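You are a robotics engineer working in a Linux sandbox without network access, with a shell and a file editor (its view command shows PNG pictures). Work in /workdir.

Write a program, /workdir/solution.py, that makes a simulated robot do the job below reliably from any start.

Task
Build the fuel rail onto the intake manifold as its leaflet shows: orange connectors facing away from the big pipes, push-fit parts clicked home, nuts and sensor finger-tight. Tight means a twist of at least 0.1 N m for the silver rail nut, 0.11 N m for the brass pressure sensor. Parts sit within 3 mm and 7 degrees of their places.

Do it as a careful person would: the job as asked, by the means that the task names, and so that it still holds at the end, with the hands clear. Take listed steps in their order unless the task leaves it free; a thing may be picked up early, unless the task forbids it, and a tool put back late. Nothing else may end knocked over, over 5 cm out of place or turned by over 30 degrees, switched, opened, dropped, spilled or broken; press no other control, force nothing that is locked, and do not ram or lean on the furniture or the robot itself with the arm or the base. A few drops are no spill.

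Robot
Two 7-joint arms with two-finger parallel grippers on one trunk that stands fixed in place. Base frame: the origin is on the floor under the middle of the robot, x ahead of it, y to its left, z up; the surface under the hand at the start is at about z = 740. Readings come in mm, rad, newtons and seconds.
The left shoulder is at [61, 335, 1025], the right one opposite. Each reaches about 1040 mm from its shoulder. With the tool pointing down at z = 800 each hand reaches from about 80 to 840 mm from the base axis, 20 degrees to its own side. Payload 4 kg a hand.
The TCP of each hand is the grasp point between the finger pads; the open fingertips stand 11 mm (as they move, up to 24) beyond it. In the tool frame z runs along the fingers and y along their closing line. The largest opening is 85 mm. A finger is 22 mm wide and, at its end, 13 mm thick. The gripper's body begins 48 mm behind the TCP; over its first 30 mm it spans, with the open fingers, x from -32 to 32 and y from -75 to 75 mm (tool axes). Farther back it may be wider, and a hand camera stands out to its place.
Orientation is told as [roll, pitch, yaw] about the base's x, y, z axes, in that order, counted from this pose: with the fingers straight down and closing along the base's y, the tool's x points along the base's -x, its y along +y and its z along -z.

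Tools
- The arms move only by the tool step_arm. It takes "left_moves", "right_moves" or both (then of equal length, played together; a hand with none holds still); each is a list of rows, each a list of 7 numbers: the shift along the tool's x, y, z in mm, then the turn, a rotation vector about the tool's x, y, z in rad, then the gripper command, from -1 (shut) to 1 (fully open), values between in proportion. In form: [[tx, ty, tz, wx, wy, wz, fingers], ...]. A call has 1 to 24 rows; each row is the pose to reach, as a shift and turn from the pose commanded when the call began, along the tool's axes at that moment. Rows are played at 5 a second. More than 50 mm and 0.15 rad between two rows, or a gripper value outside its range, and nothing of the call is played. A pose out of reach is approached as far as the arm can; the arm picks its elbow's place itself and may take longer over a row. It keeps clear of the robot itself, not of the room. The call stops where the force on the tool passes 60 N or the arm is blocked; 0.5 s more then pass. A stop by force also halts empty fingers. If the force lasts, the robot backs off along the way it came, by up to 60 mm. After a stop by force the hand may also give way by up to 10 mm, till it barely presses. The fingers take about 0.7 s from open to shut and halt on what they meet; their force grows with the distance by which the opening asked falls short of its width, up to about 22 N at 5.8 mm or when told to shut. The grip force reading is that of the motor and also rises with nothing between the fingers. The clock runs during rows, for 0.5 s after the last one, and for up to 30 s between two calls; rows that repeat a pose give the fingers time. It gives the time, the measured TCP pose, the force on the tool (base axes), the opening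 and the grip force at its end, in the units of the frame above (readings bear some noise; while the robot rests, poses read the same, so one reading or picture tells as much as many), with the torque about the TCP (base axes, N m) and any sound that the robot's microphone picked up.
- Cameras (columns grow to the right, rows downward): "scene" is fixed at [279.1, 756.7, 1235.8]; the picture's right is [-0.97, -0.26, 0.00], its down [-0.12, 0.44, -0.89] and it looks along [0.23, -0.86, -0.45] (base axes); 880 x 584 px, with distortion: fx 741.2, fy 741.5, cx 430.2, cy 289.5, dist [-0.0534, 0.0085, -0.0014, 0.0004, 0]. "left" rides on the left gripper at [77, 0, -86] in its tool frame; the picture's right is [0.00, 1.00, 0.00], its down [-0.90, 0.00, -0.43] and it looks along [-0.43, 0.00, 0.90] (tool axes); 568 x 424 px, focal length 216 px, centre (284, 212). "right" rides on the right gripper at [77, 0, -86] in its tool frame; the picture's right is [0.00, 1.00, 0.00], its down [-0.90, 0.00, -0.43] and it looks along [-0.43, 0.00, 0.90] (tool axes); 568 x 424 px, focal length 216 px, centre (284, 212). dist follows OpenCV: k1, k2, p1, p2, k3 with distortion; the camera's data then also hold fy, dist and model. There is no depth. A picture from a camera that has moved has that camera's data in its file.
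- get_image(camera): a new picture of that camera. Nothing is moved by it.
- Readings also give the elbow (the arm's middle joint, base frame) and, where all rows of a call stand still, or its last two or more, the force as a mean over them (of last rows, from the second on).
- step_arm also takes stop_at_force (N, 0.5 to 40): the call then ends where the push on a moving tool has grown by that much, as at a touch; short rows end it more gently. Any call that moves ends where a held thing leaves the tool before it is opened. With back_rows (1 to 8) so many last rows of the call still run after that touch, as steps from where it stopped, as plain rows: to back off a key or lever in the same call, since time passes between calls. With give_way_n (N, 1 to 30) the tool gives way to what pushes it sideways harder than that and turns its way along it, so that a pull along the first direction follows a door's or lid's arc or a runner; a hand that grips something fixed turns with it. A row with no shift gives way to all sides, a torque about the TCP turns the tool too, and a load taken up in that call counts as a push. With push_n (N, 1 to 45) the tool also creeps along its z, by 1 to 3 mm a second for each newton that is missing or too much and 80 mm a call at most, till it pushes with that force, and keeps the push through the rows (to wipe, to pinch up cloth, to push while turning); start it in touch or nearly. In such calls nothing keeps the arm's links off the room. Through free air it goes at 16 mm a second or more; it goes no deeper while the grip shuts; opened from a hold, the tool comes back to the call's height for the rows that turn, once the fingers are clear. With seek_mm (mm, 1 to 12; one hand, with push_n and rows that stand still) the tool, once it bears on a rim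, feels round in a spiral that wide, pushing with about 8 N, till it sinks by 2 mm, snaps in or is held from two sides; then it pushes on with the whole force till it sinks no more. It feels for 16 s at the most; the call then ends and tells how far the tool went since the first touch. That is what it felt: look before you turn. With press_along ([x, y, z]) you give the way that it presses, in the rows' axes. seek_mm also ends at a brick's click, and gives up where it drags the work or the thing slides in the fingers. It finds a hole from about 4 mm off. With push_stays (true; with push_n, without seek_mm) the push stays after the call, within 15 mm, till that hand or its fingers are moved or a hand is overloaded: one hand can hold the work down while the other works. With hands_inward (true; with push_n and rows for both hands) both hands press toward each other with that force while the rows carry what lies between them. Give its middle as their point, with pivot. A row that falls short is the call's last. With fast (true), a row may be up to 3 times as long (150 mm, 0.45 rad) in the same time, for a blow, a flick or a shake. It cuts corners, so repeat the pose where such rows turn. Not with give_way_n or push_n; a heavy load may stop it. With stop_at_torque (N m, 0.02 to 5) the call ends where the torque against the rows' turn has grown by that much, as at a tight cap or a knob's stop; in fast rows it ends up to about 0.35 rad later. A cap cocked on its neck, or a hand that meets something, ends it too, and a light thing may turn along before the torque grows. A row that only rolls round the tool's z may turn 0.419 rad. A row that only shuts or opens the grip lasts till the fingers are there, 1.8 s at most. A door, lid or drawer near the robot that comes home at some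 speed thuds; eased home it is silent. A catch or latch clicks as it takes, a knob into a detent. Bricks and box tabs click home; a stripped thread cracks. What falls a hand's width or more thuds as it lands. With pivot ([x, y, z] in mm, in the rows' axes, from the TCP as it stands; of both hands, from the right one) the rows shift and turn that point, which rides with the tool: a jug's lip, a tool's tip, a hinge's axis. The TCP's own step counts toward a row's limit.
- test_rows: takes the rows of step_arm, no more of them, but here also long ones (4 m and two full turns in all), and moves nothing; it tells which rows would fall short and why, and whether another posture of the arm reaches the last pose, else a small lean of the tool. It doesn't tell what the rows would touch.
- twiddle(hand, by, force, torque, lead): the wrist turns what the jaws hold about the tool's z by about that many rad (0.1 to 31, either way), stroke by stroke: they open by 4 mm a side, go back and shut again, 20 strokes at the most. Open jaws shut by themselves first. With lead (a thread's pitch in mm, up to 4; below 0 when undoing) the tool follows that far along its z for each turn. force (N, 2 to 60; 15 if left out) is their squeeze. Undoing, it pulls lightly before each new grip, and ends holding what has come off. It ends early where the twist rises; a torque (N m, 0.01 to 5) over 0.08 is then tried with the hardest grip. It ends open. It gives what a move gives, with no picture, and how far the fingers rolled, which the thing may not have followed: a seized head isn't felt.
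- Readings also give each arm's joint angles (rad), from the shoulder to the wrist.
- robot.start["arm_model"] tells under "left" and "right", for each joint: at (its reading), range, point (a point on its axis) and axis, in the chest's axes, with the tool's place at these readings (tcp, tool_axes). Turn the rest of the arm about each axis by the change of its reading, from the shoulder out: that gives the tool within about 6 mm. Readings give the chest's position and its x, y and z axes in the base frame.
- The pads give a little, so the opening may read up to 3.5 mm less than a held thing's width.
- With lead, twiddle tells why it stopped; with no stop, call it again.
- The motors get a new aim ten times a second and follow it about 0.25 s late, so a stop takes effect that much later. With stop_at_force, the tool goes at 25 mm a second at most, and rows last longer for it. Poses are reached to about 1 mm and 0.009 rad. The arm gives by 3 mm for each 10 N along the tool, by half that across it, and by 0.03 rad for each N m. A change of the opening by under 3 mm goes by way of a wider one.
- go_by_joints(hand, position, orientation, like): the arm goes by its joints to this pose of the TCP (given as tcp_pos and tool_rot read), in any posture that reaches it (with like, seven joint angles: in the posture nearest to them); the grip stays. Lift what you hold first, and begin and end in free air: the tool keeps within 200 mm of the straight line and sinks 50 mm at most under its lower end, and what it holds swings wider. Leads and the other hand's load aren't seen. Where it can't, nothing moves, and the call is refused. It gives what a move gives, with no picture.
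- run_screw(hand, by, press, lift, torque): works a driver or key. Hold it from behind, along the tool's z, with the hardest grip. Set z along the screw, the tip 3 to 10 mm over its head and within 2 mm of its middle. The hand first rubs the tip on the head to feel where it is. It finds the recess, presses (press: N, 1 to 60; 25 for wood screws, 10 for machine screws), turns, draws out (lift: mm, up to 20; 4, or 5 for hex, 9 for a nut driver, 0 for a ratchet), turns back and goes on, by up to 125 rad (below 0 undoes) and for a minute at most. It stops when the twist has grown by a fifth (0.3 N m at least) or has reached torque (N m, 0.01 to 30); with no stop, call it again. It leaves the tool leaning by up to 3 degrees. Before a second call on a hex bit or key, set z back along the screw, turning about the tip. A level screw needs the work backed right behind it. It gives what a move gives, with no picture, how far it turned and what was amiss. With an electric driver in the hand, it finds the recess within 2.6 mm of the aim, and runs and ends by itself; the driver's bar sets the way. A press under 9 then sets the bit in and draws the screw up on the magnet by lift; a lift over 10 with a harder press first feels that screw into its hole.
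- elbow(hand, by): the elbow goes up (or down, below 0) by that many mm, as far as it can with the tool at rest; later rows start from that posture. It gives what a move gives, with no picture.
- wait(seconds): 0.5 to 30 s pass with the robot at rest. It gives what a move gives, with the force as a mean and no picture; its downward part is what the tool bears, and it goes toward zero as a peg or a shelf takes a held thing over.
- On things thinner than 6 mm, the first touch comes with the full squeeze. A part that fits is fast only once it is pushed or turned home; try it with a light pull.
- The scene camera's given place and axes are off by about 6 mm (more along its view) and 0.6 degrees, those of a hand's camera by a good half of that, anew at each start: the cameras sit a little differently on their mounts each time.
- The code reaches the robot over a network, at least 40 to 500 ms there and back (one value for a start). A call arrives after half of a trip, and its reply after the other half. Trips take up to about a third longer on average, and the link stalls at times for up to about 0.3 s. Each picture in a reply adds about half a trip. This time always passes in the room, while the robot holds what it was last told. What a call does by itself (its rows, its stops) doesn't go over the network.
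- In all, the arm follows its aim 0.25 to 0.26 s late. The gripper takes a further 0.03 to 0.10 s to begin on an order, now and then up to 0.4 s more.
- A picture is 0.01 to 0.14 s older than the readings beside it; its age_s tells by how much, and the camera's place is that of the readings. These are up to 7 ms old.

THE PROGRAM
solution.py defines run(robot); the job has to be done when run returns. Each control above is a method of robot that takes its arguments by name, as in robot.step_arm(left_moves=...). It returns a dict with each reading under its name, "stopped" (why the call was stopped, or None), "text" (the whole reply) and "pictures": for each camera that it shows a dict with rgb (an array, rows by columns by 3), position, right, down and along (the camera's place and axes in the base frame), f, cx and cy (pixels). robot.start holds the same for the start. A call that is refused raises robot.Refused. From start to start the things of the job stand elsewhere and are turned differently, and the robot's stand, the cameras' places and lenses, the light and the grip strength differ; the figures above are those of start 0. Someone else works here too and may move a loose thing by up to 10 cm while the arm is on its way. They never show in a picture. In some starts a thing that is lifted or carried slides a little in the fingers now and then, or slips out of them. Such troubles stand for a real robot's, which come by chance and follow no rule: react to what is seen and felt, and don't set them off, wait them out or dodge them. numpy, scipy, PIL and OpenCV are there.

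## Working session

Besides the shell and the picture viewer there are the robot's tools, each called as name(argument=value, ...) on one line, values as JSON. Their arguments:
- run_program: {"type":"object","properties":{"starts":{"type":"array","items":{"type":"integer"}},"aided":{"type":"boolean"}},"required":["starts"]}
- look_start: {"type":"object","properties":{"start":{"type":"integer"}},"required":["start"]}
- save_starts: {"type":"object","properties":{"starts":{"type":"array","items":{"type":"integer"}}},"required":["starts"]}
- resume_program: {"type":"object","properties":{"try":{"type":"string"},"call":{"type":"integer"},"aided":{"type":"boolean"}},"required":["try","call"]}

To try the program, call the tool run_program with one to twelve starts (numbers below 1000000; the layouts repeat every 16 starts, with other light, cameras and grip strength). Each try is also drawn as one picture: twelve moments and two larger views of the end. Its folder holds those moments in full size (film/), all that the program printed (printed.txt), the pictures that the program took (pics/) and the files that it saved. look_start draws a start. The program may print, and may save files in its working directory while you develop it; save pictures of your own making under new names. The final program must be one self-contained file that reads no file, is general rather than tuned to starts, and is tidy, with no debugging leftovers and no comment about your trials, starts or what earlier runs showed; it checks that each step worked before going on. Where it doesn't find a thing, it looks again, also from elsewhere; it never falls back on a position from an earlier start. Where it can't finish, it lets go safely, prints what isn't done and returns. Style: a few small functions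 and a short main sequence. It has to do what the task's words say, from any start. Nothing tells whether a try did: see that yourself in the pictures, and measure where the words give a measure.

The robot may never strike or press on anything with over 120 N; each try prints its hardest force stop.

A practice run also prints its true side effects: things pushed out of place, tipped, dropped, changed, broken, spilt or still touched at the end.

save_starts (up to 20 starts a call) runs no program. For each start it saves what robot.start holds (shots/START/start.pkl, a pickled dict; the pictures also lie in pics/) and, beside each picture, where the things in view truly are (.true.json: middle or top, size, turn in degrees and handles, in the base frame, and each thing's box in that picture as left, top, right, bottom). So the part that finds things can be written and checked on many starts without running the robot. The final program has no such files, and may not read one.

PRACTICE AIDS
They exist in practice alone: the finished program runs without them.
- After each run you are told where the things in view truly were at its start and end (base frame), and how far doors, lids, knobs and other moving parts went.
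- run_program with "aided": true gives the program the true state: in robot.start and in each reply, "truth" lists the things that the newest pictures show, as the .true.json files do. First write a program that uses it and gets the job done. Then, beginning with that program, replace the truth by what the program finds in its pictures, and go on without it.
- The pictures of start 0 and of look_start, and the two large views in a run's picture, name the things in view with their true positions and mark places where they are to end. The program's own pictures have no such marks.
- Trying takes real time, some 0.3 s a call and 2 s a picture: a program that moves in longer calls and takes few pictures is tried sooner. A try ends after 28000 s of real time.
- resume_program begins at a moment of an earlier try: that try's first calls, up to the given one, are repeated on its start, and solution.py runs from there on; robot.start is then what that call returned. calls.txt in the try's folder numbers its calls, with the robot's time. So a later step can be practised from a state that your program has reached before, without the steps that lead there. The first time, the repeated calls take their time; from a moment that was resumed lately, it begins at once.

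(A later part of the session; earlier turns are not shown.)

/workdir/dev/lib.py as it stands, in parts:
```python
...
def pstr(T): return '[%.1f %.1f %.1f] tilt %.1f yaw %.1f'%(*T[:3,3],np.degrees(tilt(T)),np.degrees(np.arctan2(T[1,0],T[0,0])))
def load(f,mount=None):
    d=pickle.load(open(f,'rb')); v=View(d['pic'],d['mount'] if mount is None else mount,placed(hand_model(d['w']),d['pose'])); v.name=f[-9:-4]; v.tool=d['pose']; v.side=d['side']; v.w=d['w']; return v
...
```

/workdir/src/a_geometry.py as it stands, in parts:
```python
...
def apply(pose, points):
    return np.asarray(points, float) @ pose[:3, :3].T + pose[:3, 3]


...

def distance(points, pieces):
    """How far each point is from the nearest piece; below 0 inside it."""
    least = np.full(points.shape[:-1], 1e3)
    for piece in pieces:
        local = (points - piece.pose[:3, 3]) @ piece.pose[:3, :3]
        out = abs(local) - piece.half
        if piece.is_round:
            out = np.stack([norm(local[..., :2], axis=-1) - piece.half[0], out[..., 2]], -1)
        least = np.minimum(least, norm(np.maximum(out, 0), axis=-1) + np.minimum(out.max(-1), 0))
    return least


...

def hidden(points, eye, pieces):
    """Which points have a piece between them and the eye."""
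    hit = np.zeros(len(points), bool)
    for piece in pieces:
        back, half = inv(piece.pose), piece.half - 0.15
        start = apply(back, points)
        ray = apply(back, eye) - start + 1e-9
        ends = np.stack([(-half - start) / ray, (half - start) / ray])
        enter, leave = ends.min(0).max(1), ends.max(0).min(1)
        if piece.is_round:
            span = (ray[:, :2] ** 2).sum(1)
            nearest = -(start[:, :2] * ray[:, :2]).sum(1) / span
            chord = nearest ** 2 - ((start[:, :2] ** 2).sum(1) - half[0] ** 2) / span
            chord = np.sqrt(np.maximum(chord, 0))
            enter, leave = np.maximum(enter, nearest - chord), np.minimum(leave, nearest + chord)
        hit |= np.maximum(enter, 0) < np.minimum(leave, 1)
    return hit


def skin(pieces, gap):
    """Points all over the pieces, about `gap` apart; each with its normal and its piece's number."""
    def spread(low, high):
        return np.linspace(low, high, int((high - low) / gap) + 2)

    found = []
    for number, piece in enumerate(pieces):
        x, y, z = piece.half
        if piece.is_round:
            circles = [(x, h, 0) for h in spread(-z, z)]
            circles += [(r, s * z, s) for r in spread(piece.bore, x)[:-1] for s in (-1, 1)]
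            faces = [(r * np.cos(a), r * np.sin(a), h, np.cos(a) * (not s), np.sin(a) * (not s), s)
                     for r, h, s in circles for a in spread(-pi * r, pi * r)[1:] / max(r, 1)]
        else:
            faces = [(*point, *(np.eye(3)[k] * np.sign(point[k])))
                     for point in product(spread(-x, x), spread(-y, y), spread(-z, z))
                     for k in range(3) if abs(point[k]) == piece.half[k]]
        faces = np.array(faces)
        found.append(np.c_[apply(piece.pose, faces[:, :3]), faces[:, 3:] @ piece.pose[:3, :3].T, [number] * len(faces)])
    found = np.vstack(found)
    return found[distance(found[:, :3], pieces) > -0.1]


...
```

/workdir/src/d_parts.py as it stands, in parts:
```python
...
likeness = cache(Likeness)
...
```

```bash
cd /workdir; cat src/c_vision.py src/d_parts.py
```

```text
# ---------------------------------------------------------------- pictures and edges

class View:
    """A hand camera's picture with the place it was taken from."""

    def __init__(self, picture, mount, hand):
        self.told = frame(picture["position"])
        self.told[:3, :3] = np.transpose([picture[key] for key in ("right", "down", "along")])
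        self.focal, self.centre = picture["f"], np.array([picture["cx"], picture["cy"]]) - 0.5
        self.rgb, self.hand = picture["rgb"], hand
        self.toned = 16 * np.sqrt(self.rgb.astype(np.float32))
        self.colours = colour_shares(self.rgb)
        self.remount(mount)
        self.clear = np.zeros(self.rgb.shape[:2], np.uint8)
        self.clear[2:-50, 2:-2] = 1
        for piece in hand[:8]:
            corners = apply(piece.pose, np.array(list(product((-1, 1), repeat=3))) * (piece.half + 0.6))
            cv2.fillConvexPoly(self.clear, cv2.convexHull(self.project(corners).round().astype(np.int32)), 0)

    def remount(self, mount):
        self.pose = self.told @ mount
        self.eye = self.pose[:3, 3]

    def project(self, points):
        local = (points - self.eye.astype(points.dtype)) @ self.pose[:3, :3].astype(points.dtype)
        return local[..., :2] / np.maximum(local[..., 2:], 5) * self.focal + self.centre.astype(points.dtype)


def colour_shares(rgb):
    """For each named colour, a picture of how well each pixel matches it, from 0 to 255."""
    pixels = rgb.astype(np.float32)
    mat = pixels[(pixels[..., 2] > 1.35 * pixels[..., 0]) & (pixels[..., 2] > 1.12 * pixels[..., 1]) & (pixels[..., 2] > 90)]
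    if len(mat) > 2000:
        pixels *= np.float32([96, 122, 154] / np.median(mat, 0))
    hue, saturation, value = cv2.split(cv2.cvtColor(pixels, cv2.COLOR_RGB2HSV))
    value, shares = np.minimum(value, 255), {}
    for name, (h0, h1, s0, s1, v0, v1) in COLOURS.items():
        off = [(abs((hue - (h0 + h1) / 2 + 180) % 360 - 180) - (h1 - h0) / 2) / 6,
               (s0 - saturation) / 0.08, (saturation - s1) / 0.08, (v0 - value) / 25, (value - v1) / 25]
        shares[name] = (255 * np.clip(1 - np.max(off, 0), 0, 1)).astype(np.uint8)
    return shares


def sample(image, pixels):
    """The image's values at a two-dimensional array of pixels; 0 outside it."""
    return cv2.remap(image, pixels.astype(np.float32), None, cv2.INTER_LINEAR)


def match(view, edges, reach):
    """For each model edge point, the picture's edge within reach: pixel, normal and strength."""
    pixel = view.project(edges[:, :3])
    along = view.project(edges[:, :3] + 0.1 * edges[:, 3:]) - pixel
    normal = along[:, ::-1] * [1, -1] / (norm(along, axis=1)[:, None] + 1e-9)
    steps = np.arange(-reach - 1, reach + 1.01, 0.5)
    profile = sample(view.toned, pixel[:, None] + steps[:, None] * normal[:, None])
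    slope, steps = norm(profile[:, 2:] - profile[:, :-2], axis=2), steps[2:-2]
    left, middle, right = slope[:, :-2], slope[:, 1:-1], slope[:, 2:]
    peak = middle * (middle >= left) * (middle >= right)
    best = np.arange(len(pixel)), (np.sqrt(peak) * np.exp(-0.7 * (steps / reach) ** 2)).argmax(1)
    offset = steps[best[1]] + 0.25 * np.clip(((right - left) / (2 * middle - left - right + 1e-6))[best], -1, 1)
    return pixel + offset[:, None] * normal, normal, np.clip((peak[best] - 4) / 20, 0, 1)


def sightings(model, pose, views, reach, others=()):
    """Per view: the model's visible edge points, in its own frame, and their matches."""
    pieces, found = placed(model, pose), []
    for view in views:
        edges = np.vstack([outline(piece, view.eye) for piece in pieces if piece.has_edges])
        edges = edges[sample(view.clear, view.project(edges[None, :, :3]))[0] > 0]
        edges = edges[~hidden(edges[:, :3], view.eye, [*pieces, *others])]
        if len(edges) > 5:
            found.append((view, apply(inv(pose), edges[:, :3]), *match(view, edges, reach)))
    return found


def misses(found, pose):
    """By how many pixels the model at this pose misses each matched edge."""
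    return np.concatenate([((view.project(apply(pose, points)) - pixel) * normal).sum(1)
                           for view, points, pixel, normal, _ in found])


def refine(model, pose, views, doubt, about=None, others=(), reaches=(4, 3, 2, 1.5)):
    """Fits a pose to the pictures' edges; returns it with the share of edges that agree.

    `doubt` is how far it may be off, in shifts along and turns round the axes of the pose `about`."""
    def moved(x):
        return about @ frame(*np.reshape(x * doubt, (2, 3))) @ inv(about) @ pose

    x, about = np.zeros(6), pose if about is None else about
    for reach in reaches:
        found = sightings(model, moved(x), views, reach, others)
        if not found:
            return pose, 0
        strength, miss = np.concatenate([f[-1] for f in found]), misses(found, moved(x))
        slopes = np.transpose([misses(found, moved(x + e)) - miss for e in 1e-3 * np.eye(6)]) / 1e-3
        step = np.zeros(6)
        for _ in range(8):
            weighted = slopes.T * strength / (1 + ((miss + slopes @ step) / (0.3 * reach)) ** 2)
            step = -np.linalg.solve(weighted @ slopes + np.eye(6), weighted @ miss + x)
        x = x + step
    return moved(x), strength @ (abs(miss + slopes @ step) < 0.8) / (len(miss) + 8)


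# ---------------------------------------------------------------- things known by their holes

def floor_plan(bench, height):
    """A grid of points over the work top, 1 mm apart, at this height."""
    x, y = np.mgrid[-170:300, -400:400]
    return np.float32(np.dstack([x, y, np.full(x.shape, height)]) + bench[:3, 3])


def hole_map(views, plan, radius):
    """How much each point of the plan looks like a dark hole in a bright face."""
    total = count = 0
    for view in views:
        pixels = view.project(plan)
        light, seen = np.log(sample(view.toned.mean(2), pixels) + 10), sample(view.clear, pixels)
        for angle in np.arange(12) * pi / 6:
            outer, inner = (cv2.warpAffine(light, np.c_[np.eye(2), r * np.array([np.cos(angle), np.sin(angle)])],
                                           light.shape[::-1]) for r in (radius + 2, radius - 2))
            total = total + np.clip((outer - inner) / 0.15, -1, 1) * seen / 12
        count = count + seen
    return cv2.GaussianBlur(total / np.maximum(count, 1).astype(np.float32), (0, 0), 1)


def peaks(heat, plan, least):
    """The points of the plan where the heat peaks, hottest first."""
    tops = (heat == cv2.dilate(heat, np.ones((9, 9)))) & (heat > least)
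    return plan[tops][np.argsort(-heat[tops])].astype(float)


def find_by_holes(groups, views, bench, height, slack=3):
    """The level pose that best explains groups of holes, each (height, radius, places); and its score."""
    plan, yaws = floor_plan(bench, height), np.arange(-pi, pi, 0.008)
    heats = [hole_map(views, floor_plan(bench, height + top), radius) for top, radius, _ in groups]
    turns = Rotation.from_euler("z", yaws[:, None]).as_matrix()[:, :2, :2]
    origins = np.vstack([peaks(heat, plan, 0.3)[:40, None, :2] - turns @ place
                         for heat, (_, _, places) in zip(heats, groups) for place in places])
    if not len(origins):
        return bench, 0
    score = np.mean([sample(cv2.dilate(heat, np.ones((slack, slack))) + 0.1 * heat,
                            (origins + turns @ place - plan[0, 0, :2])[..., ::-1])
                     for heat, (_, _, places) in zip(heats, groups) for place in places], 0)
    best = np.unravel_index(score.argmax(), score.shape)
    return frame((*origins[best], plan[0, 0, 2]), (0, 0, yaws[best[1]])), score[best]


def calibrate(views, bench):
    """From views of the rack: the camera's true seat on its mount, and the bench's pose."""
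    def settle(x):
        for view in views:
            view.remount(frame(x[:3], x[3:6]))
        return bench @ frame(x[6:9], (0, 0, x[9]))

    holes, plan, found = np.array([(0, y, RACK_TOP) for y in RACK_HOLES]), floor_plan(bench, RACK_TOP), []
    for view in views:
        for hole, spot in product(holes, peaks(hole_map([view], plan, 5.5), plan, 0.55)):
            if norm(apply(bench, hole) - spot) < 20:
                found.append((view, np.array([hole, hole]), view.project(spot), np.eye(2), np.ones(2)))
    if len(found) < 12:
        raise Trouble("too little of the rack was seen to calibrate the camera")
    x, doubt = np.zeros(10), np.array([4, 4, 4, 0.007, 0.007, 0.007, 20, 20, 5, 0.1])
    for reach in (2.5, 2, 1.5, 0):
        strength = np.concatenate([f[-1] for f in found])
        x = least_squares(lambda x: np.r_[strength * misses(found, settle(x)), x / doubt], x,
                          loss="soft_l1", f_scale=0.5, x_scale=doubt).x
        found = reach and sightings(RACK, settle(x), views, reach)
    return frame(x[:3], x[3:6]), settle(x)


# ---------------------------------------------------------------- finding the small parts

DICE = np.random.default_rng(0)
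DIRECTIONS = Rotation.random(200, DICE).apply([0, 0, 1])


class Likeness:
    """Tells how well the colours in pictures fit a kind of part at given poses."""

    def __init__(self, kind):
        model = PARTS[kind]
        self.body = skin(model, 3)[:, :3]
        self.middle = np.array([0, 0, self.body[:, 2].max() / 2])
        points = DICE.permutation(skin(model, 1.5))[:200]
        on, around = points[:, :3], points[:, :3] + 2.2 * points[:, 3:6]
        self.points = np.float32(np.vstack([on, around]) - self.middle)
        colours = np.array([model[int(number)].colour for number in points[:, 6]])
        self.masks = {name: np.tile(colours == name, 2) for name in set(colours)}
        rarity = np.array([np.mean(colours == name) ** -0.6 for name in colours])
        grown = [piece._replace(half=piece.half + 1.4) for piece in model]
        shown = np.array([rarity * ~hidden(on + 0.1 * points[:, 3:6], 1e4 * way, model) for way in DIRECTIONS])
        beside = np.array([rarity * ~hidden(around - 200 * way, 1e4 * way, grown) for way in DIRECTIONS])
        self.weights = np.float32(np.c_[shown / shown.sum(1)[:, None], -0.7 * beside / beside.sum(1)[:, None].clip(1)])

    def __call__(self, turns, centres, views):
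        points, total = self.points @ np.float32(turns).transpose(0, 2, 1) + np.float32(centres)[:, None], 0
        for view in views:
            pixels = view.project(points)
            weights = self.weights[(np.einsum("nij,ni->nj", turns, view.eye - centres) @ DIRECTIONS.T).argmax(1)]
            total += sum((sample(view.colours[name], pixels[:, mask]) * weights[:, mask]).sum(1)
                         for name, mask in self.masks.items())
        return total / (255 * len(views))


likeness = cache(Likeness)


def middle(kind, pose):
    return apply(pose, likeness(kind).middle)


def search(kind, spot, views, level):
    """Poses near the spot, resting on the bench, whose colours fit: the best at each slant of rest, and
    the best that lean on something. Each comes with its fit and whether it leans."""
    def posed(x):
        turns = Rotation.from_euler("ZYZ", x[:, 2:]).as_matrix()
        return turns, np.c_[x[:, :2], level - (turns[:, 2] @ (like.body - like.middle).T).min(1)]

    like, long, rests = likeness(kind), kind == "injector", RESTS[kind]
    slants = np.array([*rests, 0.6, 1.25, 1.9, 2.5])
    starts = [(group, yaw, slant, roll) for group, slant in enumerate(slants)
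              for yaw in np.arange(0, 2 * pi, 0.45 if long else 0.9) for roll in (0, pi)[:1 + long]]
    group, x = np.array(starts)[:, 0].astype(int), np.c_[np.tile(spot[:2], (len(starts), 1)), np.array(starts)[:, 1:]]
    x[:, :2] -= posed(x)[0][:, :2] @ (PARTS[kind][0].pose[:3, 3] - like.middle)
    for size, kept in ((1, 5), (0.8, 3), (0.6, 2), (0.5, 2), (0.35, 1), (0.25, 1), (0.15, 1)):
        steps = DICE.normal(0, size * np.array([5, 5, 0.3, 0.3, 0.4 * long]), (16, *x.shape))
        steps[0], steps[:, group < len(rests), 3] = 0, 0
        fits = like(*posed((x + steps).reshape(-1, 5)), views).reshape(16, -1)
        x, fits = (x + steps)[fits.argmax(0), np.arange(len(x))], fits.max(0)
        keep = [k for g in set(group) for k in np.argsort(-fits * (group == g) + 9 * (group != g))[:kept]
                if group[k] == g and fits[k] >= fits.max() - 0.3 * size - 0.1]
        x, fits, group = x[keep], fits[keep], group[keep]
    return [(frame(centre, Rotation.from_matrix(turn).as_rotvec()) @ frame(-like.middle), fit, g >= len(rests))
            for turn, centre, fit, g in zip(*posed(x), fits, group)]


def polish(kind, pose, views, others, doubt, axes=np.eye(4)):
    """Refines a part's pose; returns it with how well both its edges and its colours fit."""
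    about = frame(middle(kind, pose), rotvec(axes))
    pose, agreement = refine(PARTS[kind], pose, views, np.array(doubt), about, others, (2.5, 1.5, 1.5))
    return pose, agreement * likeness(kind)(pose[None, :3, :3], middle(kind, pose)[None], views)[0].clip(0) ** 0.5


def locate(kind, spot, views, others, level):
    """The best pose for a part of this kind at the spot, and its fit."""
    ring = np.array([(0, 0, 0), (7, 0, 0), (-7, 0, 0), (0, 7, 0), (0, -7, 0)])
    views = [view for view in views if sample(view.clear, view.project(spot + 2 * ring)[None]).all()]
    views = sorted(views, key=lambda view: norm(view.eye - spot))[:7]
    others = near([spot + share * (view.eye - spot) for view in views for share in (0, 0.2, 0.4)], others, 50)
    views = [view for view in views if hidden(spot + ring, view.eye, others).sum() < 2][:4]
    best = frame(spot), 0
    for pose, colours, leans in search(kind, spot, views, level) if views else []:
        if colours > 0.35:
            turn = 0.15 if leans or kind == "injector" else 0.02
            pose, fit = polish(kind, pose, views, others, (2, 2, 1 if turn > 0.1 else 0.4, turn, turn, 0.15))
            sunk = -distance(apply(pose, likeness(kind).body), others).min()
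            best = max(best, (pose, fit - 0.06 * leans - 0.05 * max(sunk - 3, 0)), key=lambda found: found[1])
    return best


def anchors(kind, views, bench):
    """Spots where the colour of the part's first piece shows as a patch of about its size."""
    piece, found = PARTS[kind][0], []
    for height in HEIGHTS[kind]:
        plan, total, count = floor_plan(bench, height), 0, 1e-20
        for view in views:
            pixels = view.project(plan)
            weight = sample(view.clear, pixels) * (((plan - np.float32(view.eye))[..., :2] ** 2).sum(2) + 4e4) ** -2
            total, count = total + sample(view.colours[piece.colour], pixels) * weight / 255, count + weight
        heat, wide = (cv2.GaussianBlur(total / count, (0, 0), k * piece.half[0]) for k in (0.7, 1.6))
        if piece.colour in ("black", "silver"):
            heat += 0.6 * hole_map(views, floor_plan(bench, 11), 4) * (kind == "nut") - 0.8 * wide - 0.05
        found += list(peaks(heat, plan, 0.05))
    return found
```

```bash
cd /workdir; cat src/e_arm.py src/dev_log.py mk.sh lg.sh dev/lib.py dev/t7.py dev/x5.py dev/all7.sh
```

```text
# ---------------------------------------------------------------- the arms

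def tool(at, heading, lean=(0, 0)):
    """A tool pose: fingers down, camera towards `heading`, then the wrist leant towards x and y."""
    return frame(at, (-lean[1], lean[0], 0)) @ frame(turn=(0, 0, heading)) @ frame(turn=(pi, 0, 0))


def tool_terms(pose):
    """The arguments of tool() for this pose, in one row."""
    lean = -pose[:2, 2] * (pi - tilt(pose)) / (norm(pose[:2, 2]) + 1e-12)
    camera = frame(turn=(lean[1], -lean[0], 0))[:3, :3] @ pose[:3, 0]
    return np.r_[pose[:3, 3], np.arctan2(camera[1], camera[0]), lean]


class Arm:
    def __init__(self, robot, side):
        self.robot, self.side, self.sign = robot, side, 1 if side == "left" else -1
        self.shoulder = np.array([60, 335 * self.sign, 1025])
        self.home = tool((380, 490 * self.sign, 1060), 0)
        self.mount, self.opening = np.eye(4), 85
        self.note(robot.start)

    def note(self, reply):
        def reading(name):
            return reply[f"{self.side}_{name}"]

        self.pose = frame(reading("tcp_pos"))
        turn = Rotation.from_euler("xyz", reading("tool_rot")) * Rotation.from_euler("y", pi)
        self.pose[:3, :3] = turn.as_matrix()
        self.width, self.wrist = reading("gripper_width"), reading("joint angles")[6]
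        log_reply(self, reply)  #DEV
        return reply

    def bearing(self, pose):
        x, y, _ = apply(pose, (0, 0, -310)) - self.shoulder
        return np.arctan2(y, x)

    def play(self, poses, **options):
        steps = [inv(self.pose) @ pose for pose in poses]
        rows = [[*map(float, (*step[:3, 3], *rotvec(step), self.opening / 42.5 - 1))] for step in steps]
        return self.note(self.robot.step_arm(**{f"{self.side}_moves": rows}, **options))

    def go(self, *goals, step=45, **options):
        """Moves through the goals in straight lines, turning the way that the wrist allows."""
        def unwound(pose, middle):
            terms = tool_terms(pose)
            terms[3] = middle + wrap(terms[3] - middle)
            return terms

        def turn(change):
            return abs(change[3]) + norm(change[4:])

        path = [unwound(self.pose, self.bearing(self.pose) - self.sign * self.wrist)]
        for goal in goals:
            start, end = path[-1], unwound(goal, self.bearing(goal))
            count = int(max(norm((end - start)[:3]) / step, turn(end - start) / 0.125)) + 1
            path += list(np.linspace(start, end, count + 1)[1:])
        reply = {"stopped": None}
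        while len(path) > 1 and not reply["stopped"]:
            count = int(np.cumprod([turn(terms - path[0]) < 2.2 for terms in path[1:25]]).sum())
            reply = self.play([tool(t[:3], t[3], t[4:]) for t in path[1:count + 1]], **options)
            path = path[count:]
        return reply

    def grip(self, opening):
        self.opening = opening
        self.play([self.pose])

    def look(self):
        picture = self.robot.get_image(camera=self.side)["pictures"][self.side]
        log_view(self, picture)  #DEV
        return View(picture, self.mount, placed(hand_model(self.width), self.pose))


import pickle, time
LOG=open('log.txt','w',buffering=1); CALLS=[0]; TAG=['']
def log(*a): print(*[np.round(x,2).tolist() if isinstance(x,np.ndarray) else round(float(x),3) if isinstance(x,(float,np.floating)) else x for x in a],file=LOG)
def pstr(T): return '[%.1f %.1f %.1f] tilt %.1f yaw %.1f'%(*T[:3,3],np.degrees(tilt(T)),np.degrees(np.arctan2(T[1,0],T[0,0])))
def log_reply(s,r):
    k=s.side+'_'; CALLS[0]+=1
    ex={a:b for a,b in r.items() if not(a.startswith(('stopped in','left_','right_','chest')) or 'joints allow' in a or a in('text','pictures','truth','t','arm_model')) and b is not None}
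    t=tool_terms(s.pose)
    log('  #%d'%(CALLS[0]-2),s.side[0],r['t'],'[%.1f %.1f %.1f] h%.2f'%tuple(t[:4]),'l%.2f,%.2f'%tuple(t[4:]) if norm(t[4:])>.015 else '','w',s.width,'F',r[k+'contact_force'],'Mz',r[k+'moment'][2],ex or '')
def log_view(s,pic):
    CALLS[0]+=1
    pickle.dump(dict(pic=pic,pose=s.pose,w=s.width,mount=s.mount,side=s.side),open('v%04d.pkl'%(CALLS[0]-2),'wb'))
    log('  #%d'%(CALLS[0]-2),'look',s.side[0])
#!/bin/bash
# mk.sh extra.py... : dev build of solution.py
cat src/[a-y]_*.py src/dev_log.py "$@" > solution.py; python3 -m py_compile solution.py && rm -rf __pycache__
#!/bin/bash
# lg.sh run [from] : compact log
tail -n +${2:-1} runs/$1*/log.txt | sed -E "s/; the commanded pose now lies on the row's line, as far along as the tool got//g; s/; the commanded pose[^\"']*//g; s/stopped in row ([0-9]+) \((left|right) hand\): the force on the tool changed by as much as was asked/STOP\1/; s/, 'stopped in row.*//; s/, -?0\.0[01]?, -?0\.0[01]?\] w/] w/; s/ M \[[^]]*, ([^],]*)\]/ Mz \1/; s/'stopped': //" | cut -c1-${3:-330}
import sys,glob,re,pickle,json,time,os
os.environ['OMP_NUM_THREADS']='1'
SRC=sorted(f for f in glob.glob('/workdir/src/[a-y]_*.py'))
for f in SRC: exec(compile(open(f).read(),f,'exec'))
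def log(*a): print(*[np.round(x,2).tolist() if isinstance(x,np.ndarray) else round(float(x),3) if isinstance(x,(float,np.floating)) else x for x in a])
def pstr(T): return '[%.1f %.1f %.1f] tilt %.1f yaw %.1f'%(*T[:3,3],np.degrees(tilt(T)),np.degrees(np.arctan2(T[1,0],T[0,0])))
def load(f,mount=None):
    d=pickle.load(open(f,'rb')); v=View(d['pic'],d['mount'] if mount is None else mount,placed(hand_model(d['w']),d['pose'])); v.name=f[-9:-4]; v.tool=d['pose']; v.side=d['side']; v.w=d['w']; return v
def survey(s):
    d=glob.glob('/workdir/runs/009_start%d'%s)+glob.glob('/workdir/runs/010_start%d'%s); d=d[0]
    fs=sorted(glob.glob(d+'/v*.pkl')); M={}
    for f in fs:
        p=pickle.load(open(f,'rb')); M[p['side']]=p['mount']
    vs=[load(f,M[pickle.load(open(f,'rb'))['side']]) for f in fs]
    l=[x for x in open(d+'/log.txt') if x.startswith('mount')][-1]
    b=list(map(float,re.findall(r'\[([^\]]*)\] tilt',l)[0].split()))
    return vs,frame(b)
def truth(s):
    seen={}
    for c in ['scene','left','right']:
        for t in json.load(open(f'/workdir/shots/{s}/pics/000_{c}.true.json'))['things']: seen[(t['name'],tuple(t['centre']))]=t
    return list(seen.values())
def draw(v,items,sc=2,box=None):
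    im=cv2.resize(np.ascontiguousarray(v.rgb[:,:,::-1]),None,fx=sc,fy=sc,interpolation=cv2.INTER_CUBIC)
    for pieces in items:
        e=np.vstack([outline(p,v.eye) for p in pieces])[:,:3]; e=e[~hidden(e,v.eye,pieces)]
        for u in (v.project(e)+.5)*sc-.5:
            if abs(u).max()<5000: cv2.circle(im,tuple((u*16).round().astype(int)),10,(255,0,255),-1,cv2.LINE_AA,4)
    if box is not None:
        c,r=box; c=(v.project(np.array(c,float))*sc).astype(int); r=int(r*sc)
        im=cv2.getRectSubPix(im,(2*r,2*r),(float(c[0]),float(c[1])))
    cv2.putText(im,getattr(v,'name',''),(3,12),0,0.45,(0,255,255),1)
    return im
def sheet(ims,cols,name='s'):
    H=max(i.shape[0] for i in ims);W=max(i.shape[1] for i in ims)
    ims=[np.pad(i,((0,H-i.shape[0]),(0,W-i.shape[1]),(0,0))) for i in ims]
    while len(ims)%cols: ims.append(ims[0]*0)
    cv2.imwrite('/workdir/pics/'+name+'.png',np.vstack([np.hstack(ims[i:i+cols]) for i in range(0,len(ims),cols)]))
exec(open('/workdir/dev/lib.py').read())
BIG=pickle.load(open('/workdir/dev/big.pkl','rb'))
NAME={'injector grommet':'grommet','rail spacer':'spacer','brass pressure sensor':'sensor','red pulse damper':'damper','fuel injector':'injector','silver rail nut':'nut','yellow dust cap':'cap'}
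N=dict(injector=4,damper=1,sensor=1,spacer=2,cap=2,grommet=4,nut=2)
for s in map(int,sys.argv[1:]):
    vs,bench=survey(s); m,r=BIG[s]; z=bench[2,3]; sv=vs[6:12]+vs[17:]
    big=placed(MANIFOLD,m)+placed(RAIL,r)+placed(FIXTURES,bench); known=[]; ALL=[]; t0=time.time(); print('START',s)
    for kind in N:
        A=[a for a in anchors(kind,sv,bench) if a[0]-bench[0,3]>(-165 if kind=='injector' else -135)]
        T=[t for t in truth(s) if NAME.get(t['name'])==kind]; res=[]; n=0
        for a in A:
            if distance(a,big+known)<(1 if kind!='injector' else -6) or distance(a,sum([placed(PARTS[kind],p) for f,p in res if f>.35],[]))<6: continue
            p,f=locate(kind,a,vs,big+known,z); res.append((f,p)); n+=1
            if sum(f>.42 for f,p in res)>=N[kind] or n>12+N[kind]: break
        res.sort(key=lambda x:-x[0]); keep=[]
        for f,p in res:
            if all(norm(middle(kind,p)-middle(kind,q))>10 for _,q in keep): keep.append((f,p))
        o=''
        for k,(f,p) in enumerate(keep[:N[kind]+1]):
            pts=apply(p,likeness(kind).body); cen=apply(p,(likeness(kind).body.min(0)+likeness(kind).body.max(0))/2); t=min(T,key=lambda t:norm(t['centre']-cen)); e=cen-t['centre']
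            if k==N[kind]: o+=' || %.2f %s'%(f,apply(inv(bench),cen)[:2].round()) if f>0 else ''; break
            o+=' | %.2f t%.0f '%(f,np.degrees(tilt(p)))+('e%.1f,%.1f%s'%(norm(e[:2]),e[2],'' if abs(np.degrees(tilt(p))-t['tilt'])<6 or kind in('spacer','grommet') and abs(180-np.degrees(tilt(p))-t['tilt'])<6 else ' TILT %d'%t['tilt']) if norm(e)<12 else '?%s'%apply(inv(bench),cen)[:2].round())
            known+=placed(PARTS[kind],p); ALL.append((kind,p,f))
        if re.search(r'TILT|e[2-9]\.|\| 0\.[0-3]\d t',o) or n>N[kind]+3 or '?' in o and kind not in('nut','cap') or len(keep)<N[kind]: print(' ',kind[:3],n,o)
    print('  %.0fs'%(time.time()-t0)); pickle.dump((bench,m,r,ALL),open('/workdir/dev/found%d.pkl'%s,'wb'))
CALIBRATION=[((-30,45,170),0,(0,0)),((0,130,150),-pi/2,(0,0)),((0,-40,150),pi/2,(0,0)),((50,45,170),0,(-0.4,0)),((-45,45,140),0,(0.55,0))]
def run(robot):
    L,R=Arm(robot,'left'),Arm(robot,'right')
    R.go(R.home); L.go(tool((370,100,1000),0)); v=L.look()
    bench,score=find_by_holes([(RACK_TOP,5.5,[(0,y) for y in RACK_HOLES])],[v],740,np.arange(-.3,.3,.01),5); log('bench',pstr(bench),score)
    for arm,cols in((L,(40,240)),(R,(-190,))):
        vs=[]
        for p,h,l in CALIBRATION:
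            arm.go(raised(arm.pose,max(0,900-arm.pose[2,3])),bench@tool(p,h,l)); vs.append(arm.look())
        arm.mount,bench=calibrate(vs,bench); log('mount',arm.mount[:3,3],1000*rotvec(arm.mount),pstr(bench))
        for k,y in enumerate(cols):
            for x in (-115,35,175)[::1-2*k]:
                arm.go(bench@tool((x,y,175),0)); arm.look()
        arm.go(raised(arm.pose,80),arm.home)
python3 dev/t7.py 0 1 2 3 4 5 6 7 > /tmp/o1 2>&1 & python3 dev/t7.py 8 9 10 11 12 13 14 15 > /tmp/o2 2>&1; wait; cat /tmp/o1 /tmp/o2 | tr '\n' '~' | sed -E 's/~  ([0-9]+s)~/ (\1)~/g' | tr '~' '\n'
```

View /workdir/start0/pics/000_scene.png

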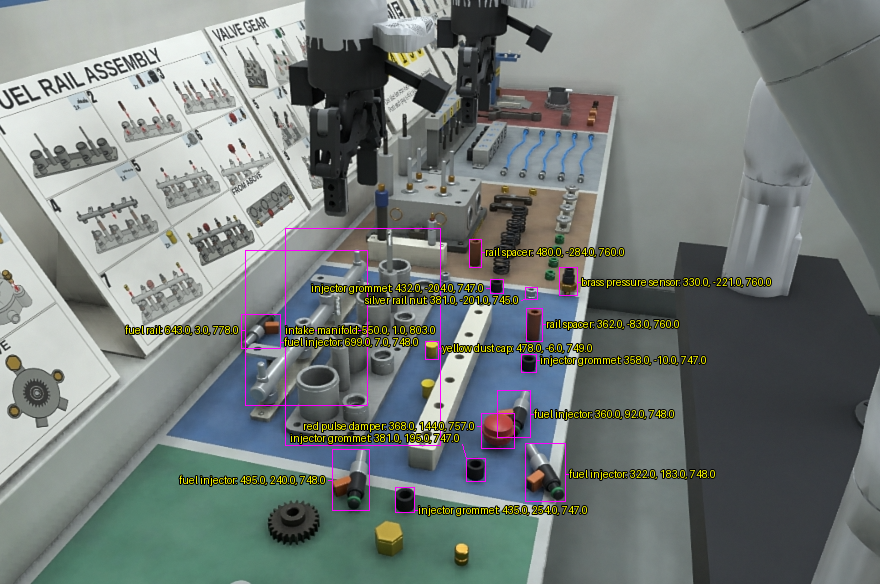

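View /workdir/pics/mosaicA.png

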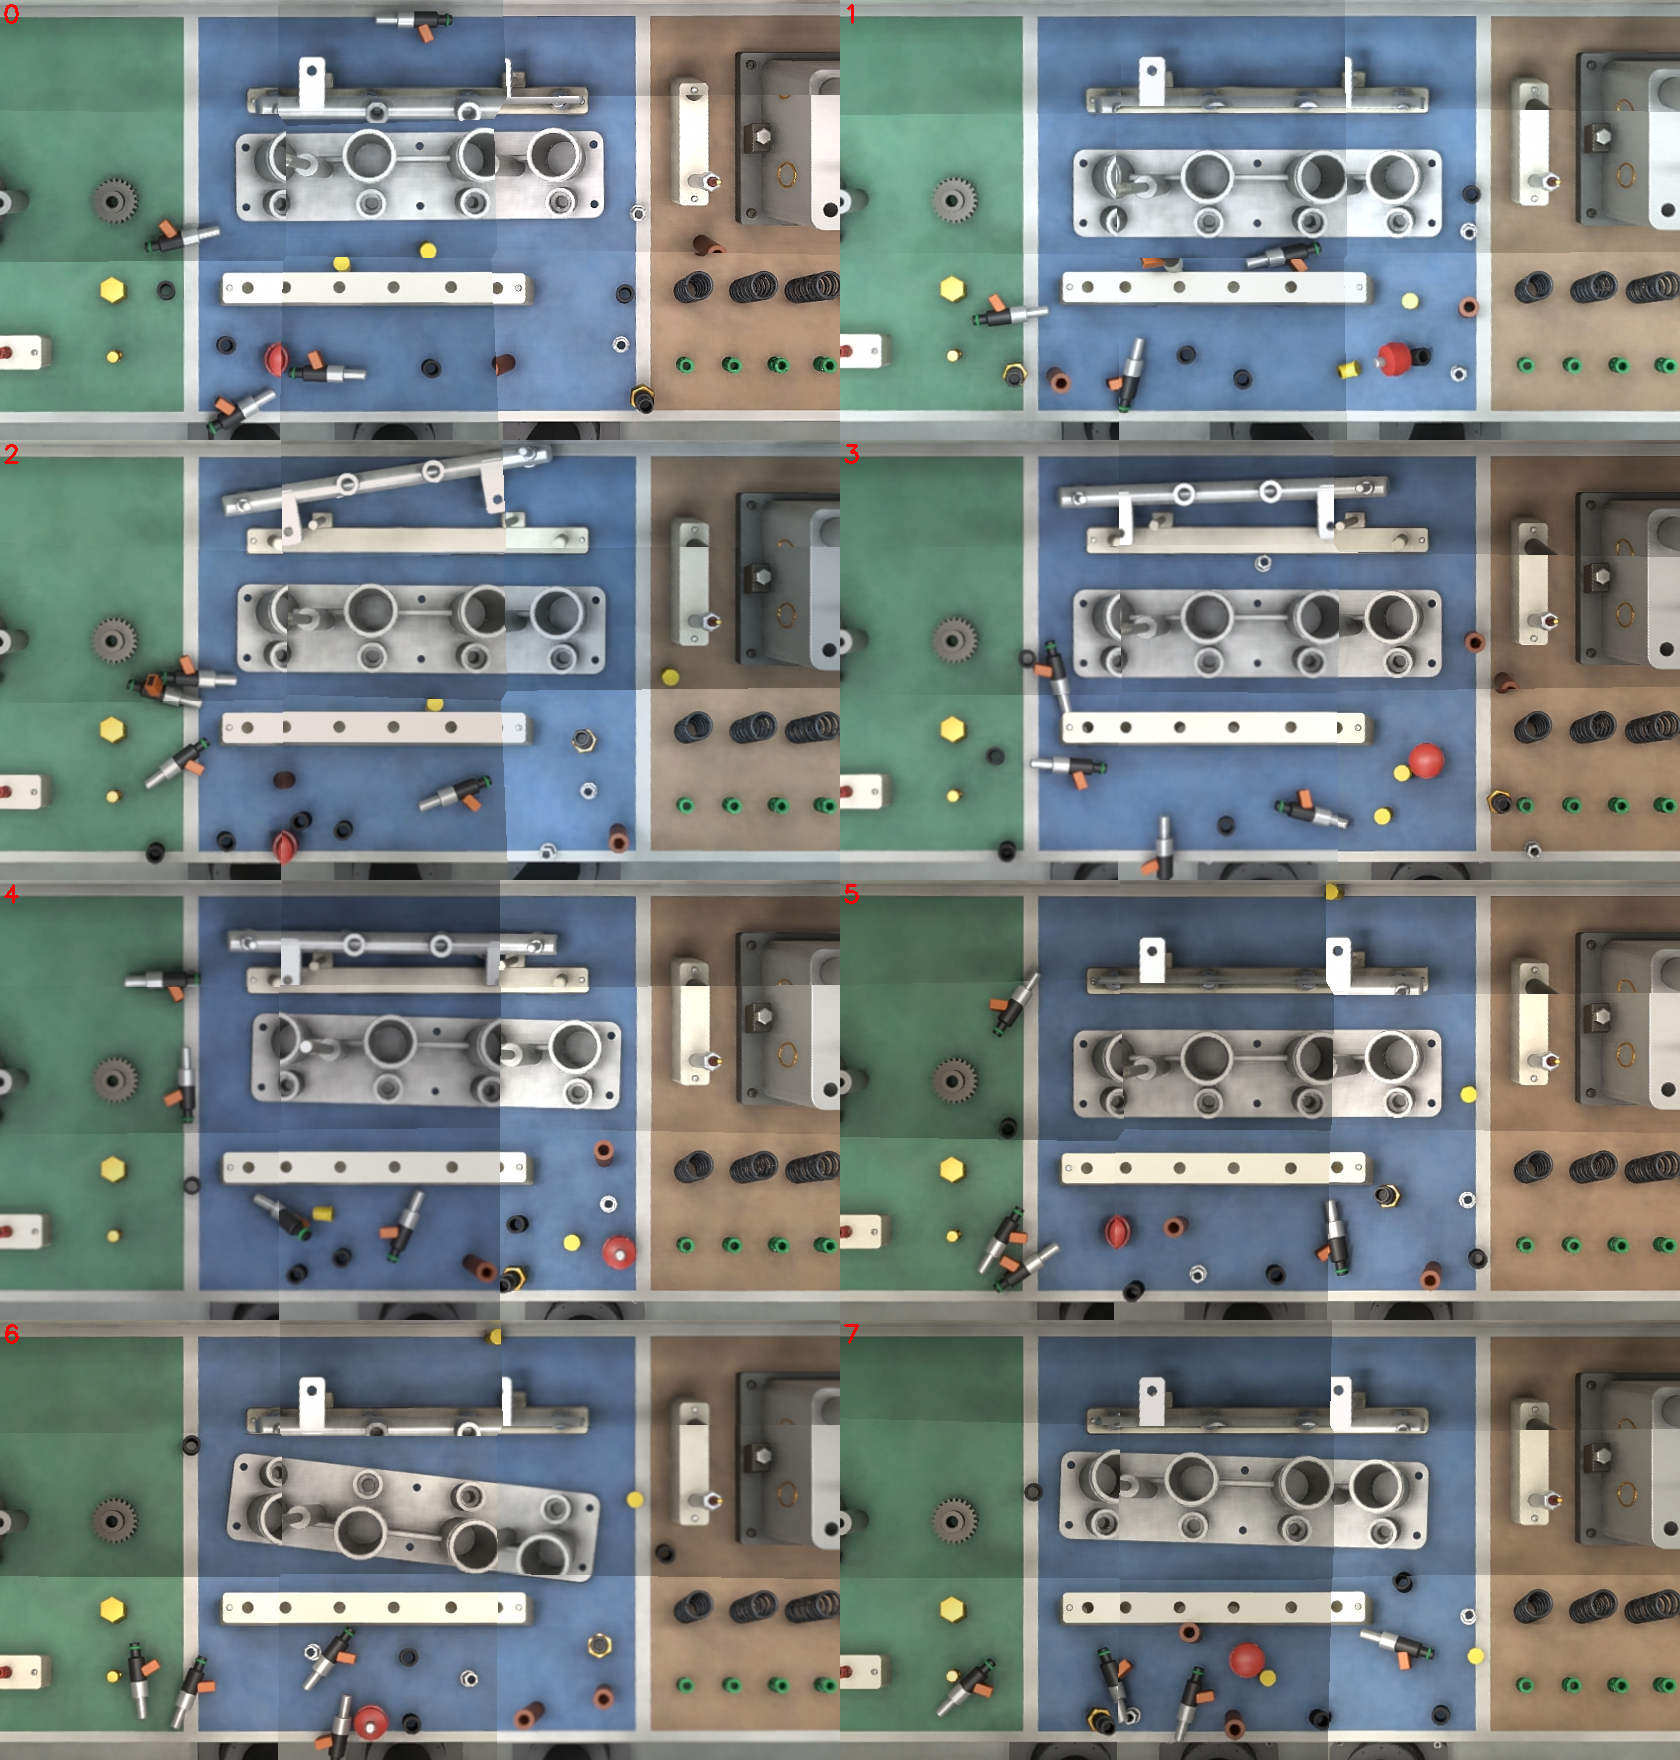

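View /workdir/pics/mosaicB.png

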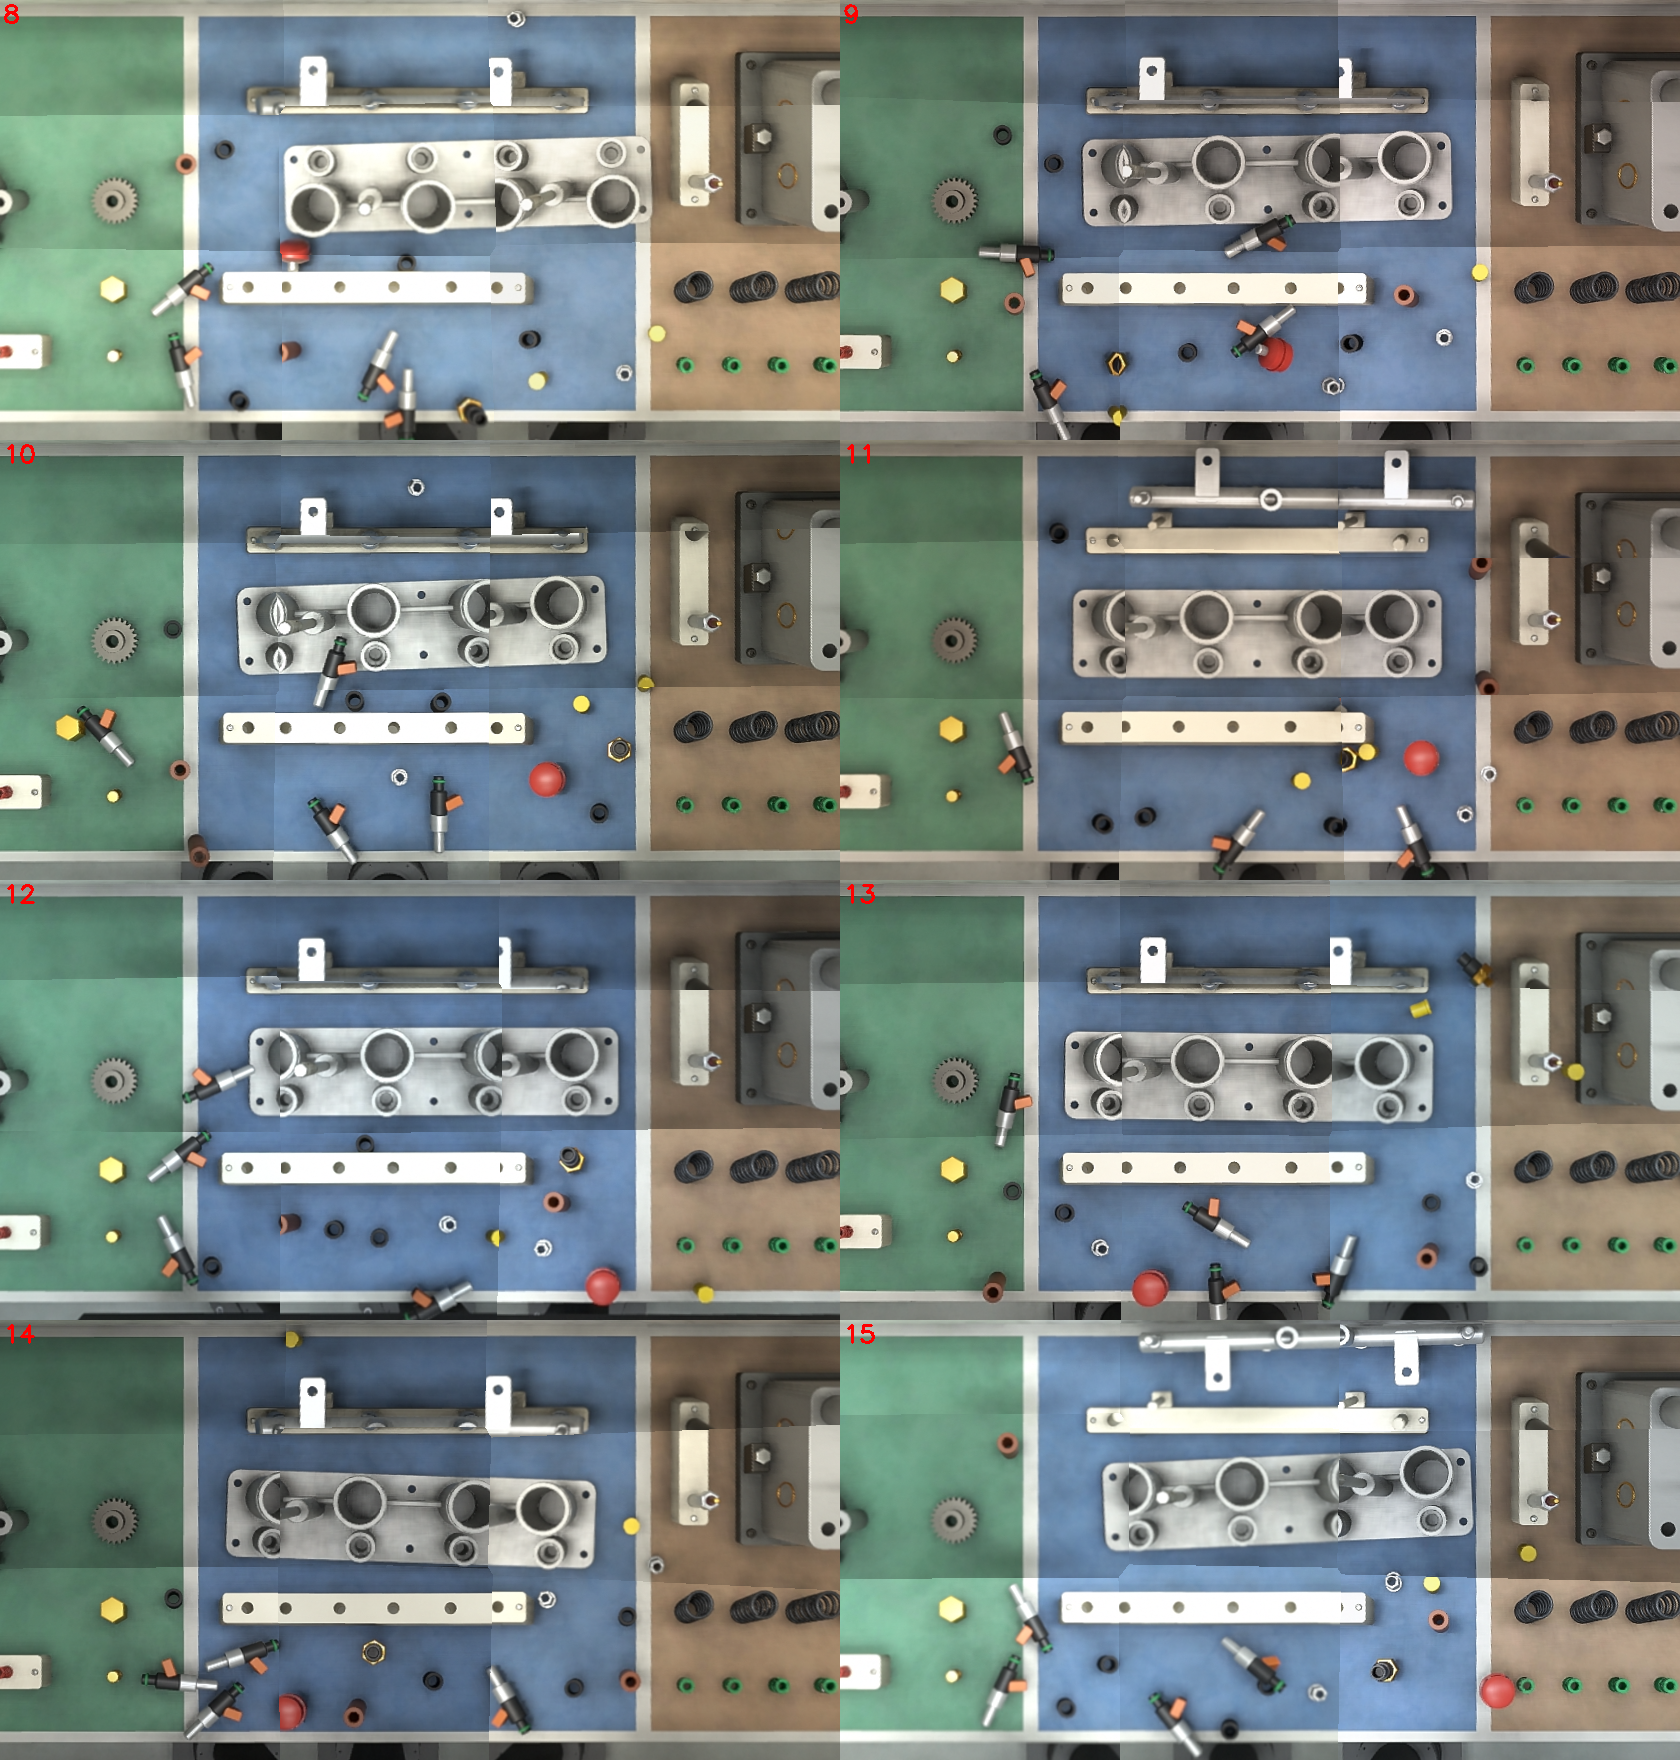

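```bash
cd /workdir; python3 - <<'E'
import re
p='src/a_geometry.py'; s=open(p).read()
a=s.index('def distance('); b=s.index('def hidden(')
s=s[:a]+'''def distances(points, pieces):
    """How far each piece is from each point; below 0 where the point is inside."""
    poses, half, is_round = (np.array([piece[k] for piece in pieces]) for k in range(3))
    local = (np.reshape(points, (1, -1, 3)) - poses[:, None, :3, 3]) @ poses[:, :3, :3]
    x, y, z = (abs(local[..., k]) - half[:, k, None] for k in range(3))
    x[is_round], y[is_round] = np.hypot(local[is_round, :, 0], local[is_round, :, 1]) - half[is_round, :1], -1e3
    return np.sqrt(x.clip(0) ** 2 + y.clip(0) ** 2 + z.clip(0) ** 2) + np.maximum(np.maximum(x, y), z).clip(None, 0)


def near(points, pieces, reach):
    """The pieces within reach of any of the points."""
    return [piece for piece, gap in zip(pieces, distances(points, pieces).min(1)) if gap < reach] if pieces else []


def clearance(points, pieces):
    """The least distance between the points and the pieces, or 30 if it is more."""
    points = np.reshape(points, (-1, 3))
    pieces = near(points[::15], pieces, 45) if len(points) > 600 else pieces
    return distances(points, pieces).min(initial=30) if pieces else 30


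'''+s[b:]
s=s.replace("found[distance(found[:, :3], pieces) > -0.1]","found[distances(found[:, :3], pieces).min(0) > -0.1]")
open(p,'w').write(s)
p='src/d_parts.py'; s=open(p).read()
s=s.replace("-distance(apply(pose, likeness(kind).body), others).min()","-clearance(apply(pose, likeness(kind).body), others)")
open(p,'w').write(s)
p='dev/t7.py'; s=open(p).read(); s=s.replace('distance(','clearance('); open(p,'w').write(s)
E
python3 - <<'E'
exec(open('/workdir/dev/lib.py').read())
for s in range(16):
    b,m,r,A=pickle.load(open('/workdir/dev/found%d.pkl'%s,'rb')); print(s,b[:3,3].round(),pstr(inv(b)@m),pstr(inv(b)@r))
b,m,r,A=pickle.load(open('/workdir/dev/found0.pkl','rb'))
for k,p,f in A: print(k,pstr(p),round(f,2))
E
ls runs/011*; head -30 runs/011*/calls.txt | cut -c1-150 | head -8; which python3; nproc; free -m
```

```text
0 [435.   0. 740.] [88.6 0.1 -0.4] tilt 0.0 yaw -89.5 [189.6 2.9 33.7] tilt 0.2 yaw -90.0
1 [385. 149. 740.] [71.2 2.9 -0.4] tilt 0.0 yaw -90.1 [190.3 3.3 33.4] tilt 0.3 yaw -90.0
2 [385.  -0. 740.] [75.4 -0.9 -0.3] tilt 0.0 yaw -90.4 [251.2 33.4 21.0] tilt 0.6 yaw 98.8
3 [484. 100. 740.] [71.1 2.7 -0.3] tilt 0.0 yaw -90.0 [239.1 36.1 20.5] tilt 1.2 yaw 91.9
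4 [484. 100. 739.] [83.2 -15.1 0.0] tilt 0.0 yaw -91.4 [229.0 27.7 20.6] tilt 1.1 yaw 89.3
5 [435.  50. 740.] [70.7 3.1 -0.8] tilt 0.1 yaw -90.0 [189.8 3.5 32.9] tilt 0.5 yaw -90.1
6 [435.  50. 739.] [119.1 3.9 -0.2] tilt 0.1 yaw 83.2 [189.9 2.9 33.0] tilt 0.5 yaw -89.9
7 [485. -50. 740.] [84.1 17.3 -0.0] tilt 0.0 yaw -91.8 [189.8 3.2 33.9] tilt 0.4 yaw -90.0
8 [385. 100. 740.] [132.0 -46.9 -0.1] tilt 0.0 yaw 91.7 [190.2 2.7 33.3] tilt 0.1 yaw -90.0
9 [435.  49. 740.] [85.0 -7.6 -1.0] tilt 0.0 yaw -88.9 [189.8 3.3 32.6] tilt 0.3 yaw -90.0
10 [485.   0. 740.] [79.3 -3.1 -0.4] tilt 0.1 yaw -87.9 [190.2 3.1 33.9] tilt 0.5 yaw -90.1
11 [435. 100. 740.] [70.8 3.1 -0.6] tilt 0.0 yaw -90.0 [232.8 -44.3 20.6] tilt 0.6 yaw -90.6
12 [336. 100. 740.] [73.0 -13.7 -0.3] tilt 0.0 yaw -89.9 [190.1 3.6 34.0] tilt 0.1 yaw -90.0
13 [435. 100. 740.] [67.8 12.0 -0.0] tilt 0.0 yaw -90.6 [190.1 2.7 33.0] tilt 0.6 yaw -90.0
14 [385. -50. 740.] [65.6 10.5 -0.2] tilt 0.1 yaw -92.0 [189.9 3.0 32.6] tilt 0.7 yaw -89.9
15 [435.  -0. 739.] [85.0 -28.9 -0.1] tilt 0.1 yaw -87.4 [271.2 -53.9 20.9] tilt 0.2 yaw 91.4
injector [496.3 201.0 748.6] tilt 89.9 yaw -168.7 0.64
injector [351.1 54.2 748.0] tilt 89.5 yaw 159.8 0.64
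injector [333.4 146.8 748.0] tilt 89.5 yaw -160.2 0.61
injector [706.6 45.3 747.5] tilt 88.9 yaw -15.5 0.48
damper [367.4 144.1 740.5] tilt 0.5 yaw 37.3 0.69
sensor [329.6 -221.2 739.9] tilt 1.1 yaw -77.6 0.55
spacer [480.3 -283.6 740.2] tilt 0.6 yaw -170.5 0.74
spacer [361.5 -83.5 739.9] tilt 1.2 yaw 19.6 0.64
cap [459.8 77.5 739.8] tilt 0.7 yaw -6.7 0.75
cap [477.6 -5.7 740.0] tilt 0.4 yaw -29.3 0.67
grommet [434.8 254.4 740.1] tilt 0.7 yaw 107.4 0.85
grommet [357.7 -10.1 740.2] tilt 0.8 yaw -54.8 0.84
grommet [380.4 194.9 740.2] tilt 0.6 yaw 48.1 0.83
grommet [431.6 -204.3 739.9] tilt 0.4 yaw 2.3 0.8
nut [380.5 -200.8 740.1] tilt 0.3 yaw 145.6 0.7
nut [511.8 -218.0 739.9] tilt 0.6 yaw 55.5 0.58
calls.txt
film
film.png
log.txt
pics
printed.txt
solution.py
1 4.3 s step_arm
2 6.7 s step_arm
3 11.1 s step_arm
4 13.4 s step_arm
5 14.4 s step_arm
6 15.4 s step_arm
7 16.4 s step_arm
8 17.4 s step_arm
/bin/python3
2
               total        used        free      shared  buff/cache   available
Mem:            3987         373        3553          13         279        3613
Swap:              0           0           0
```

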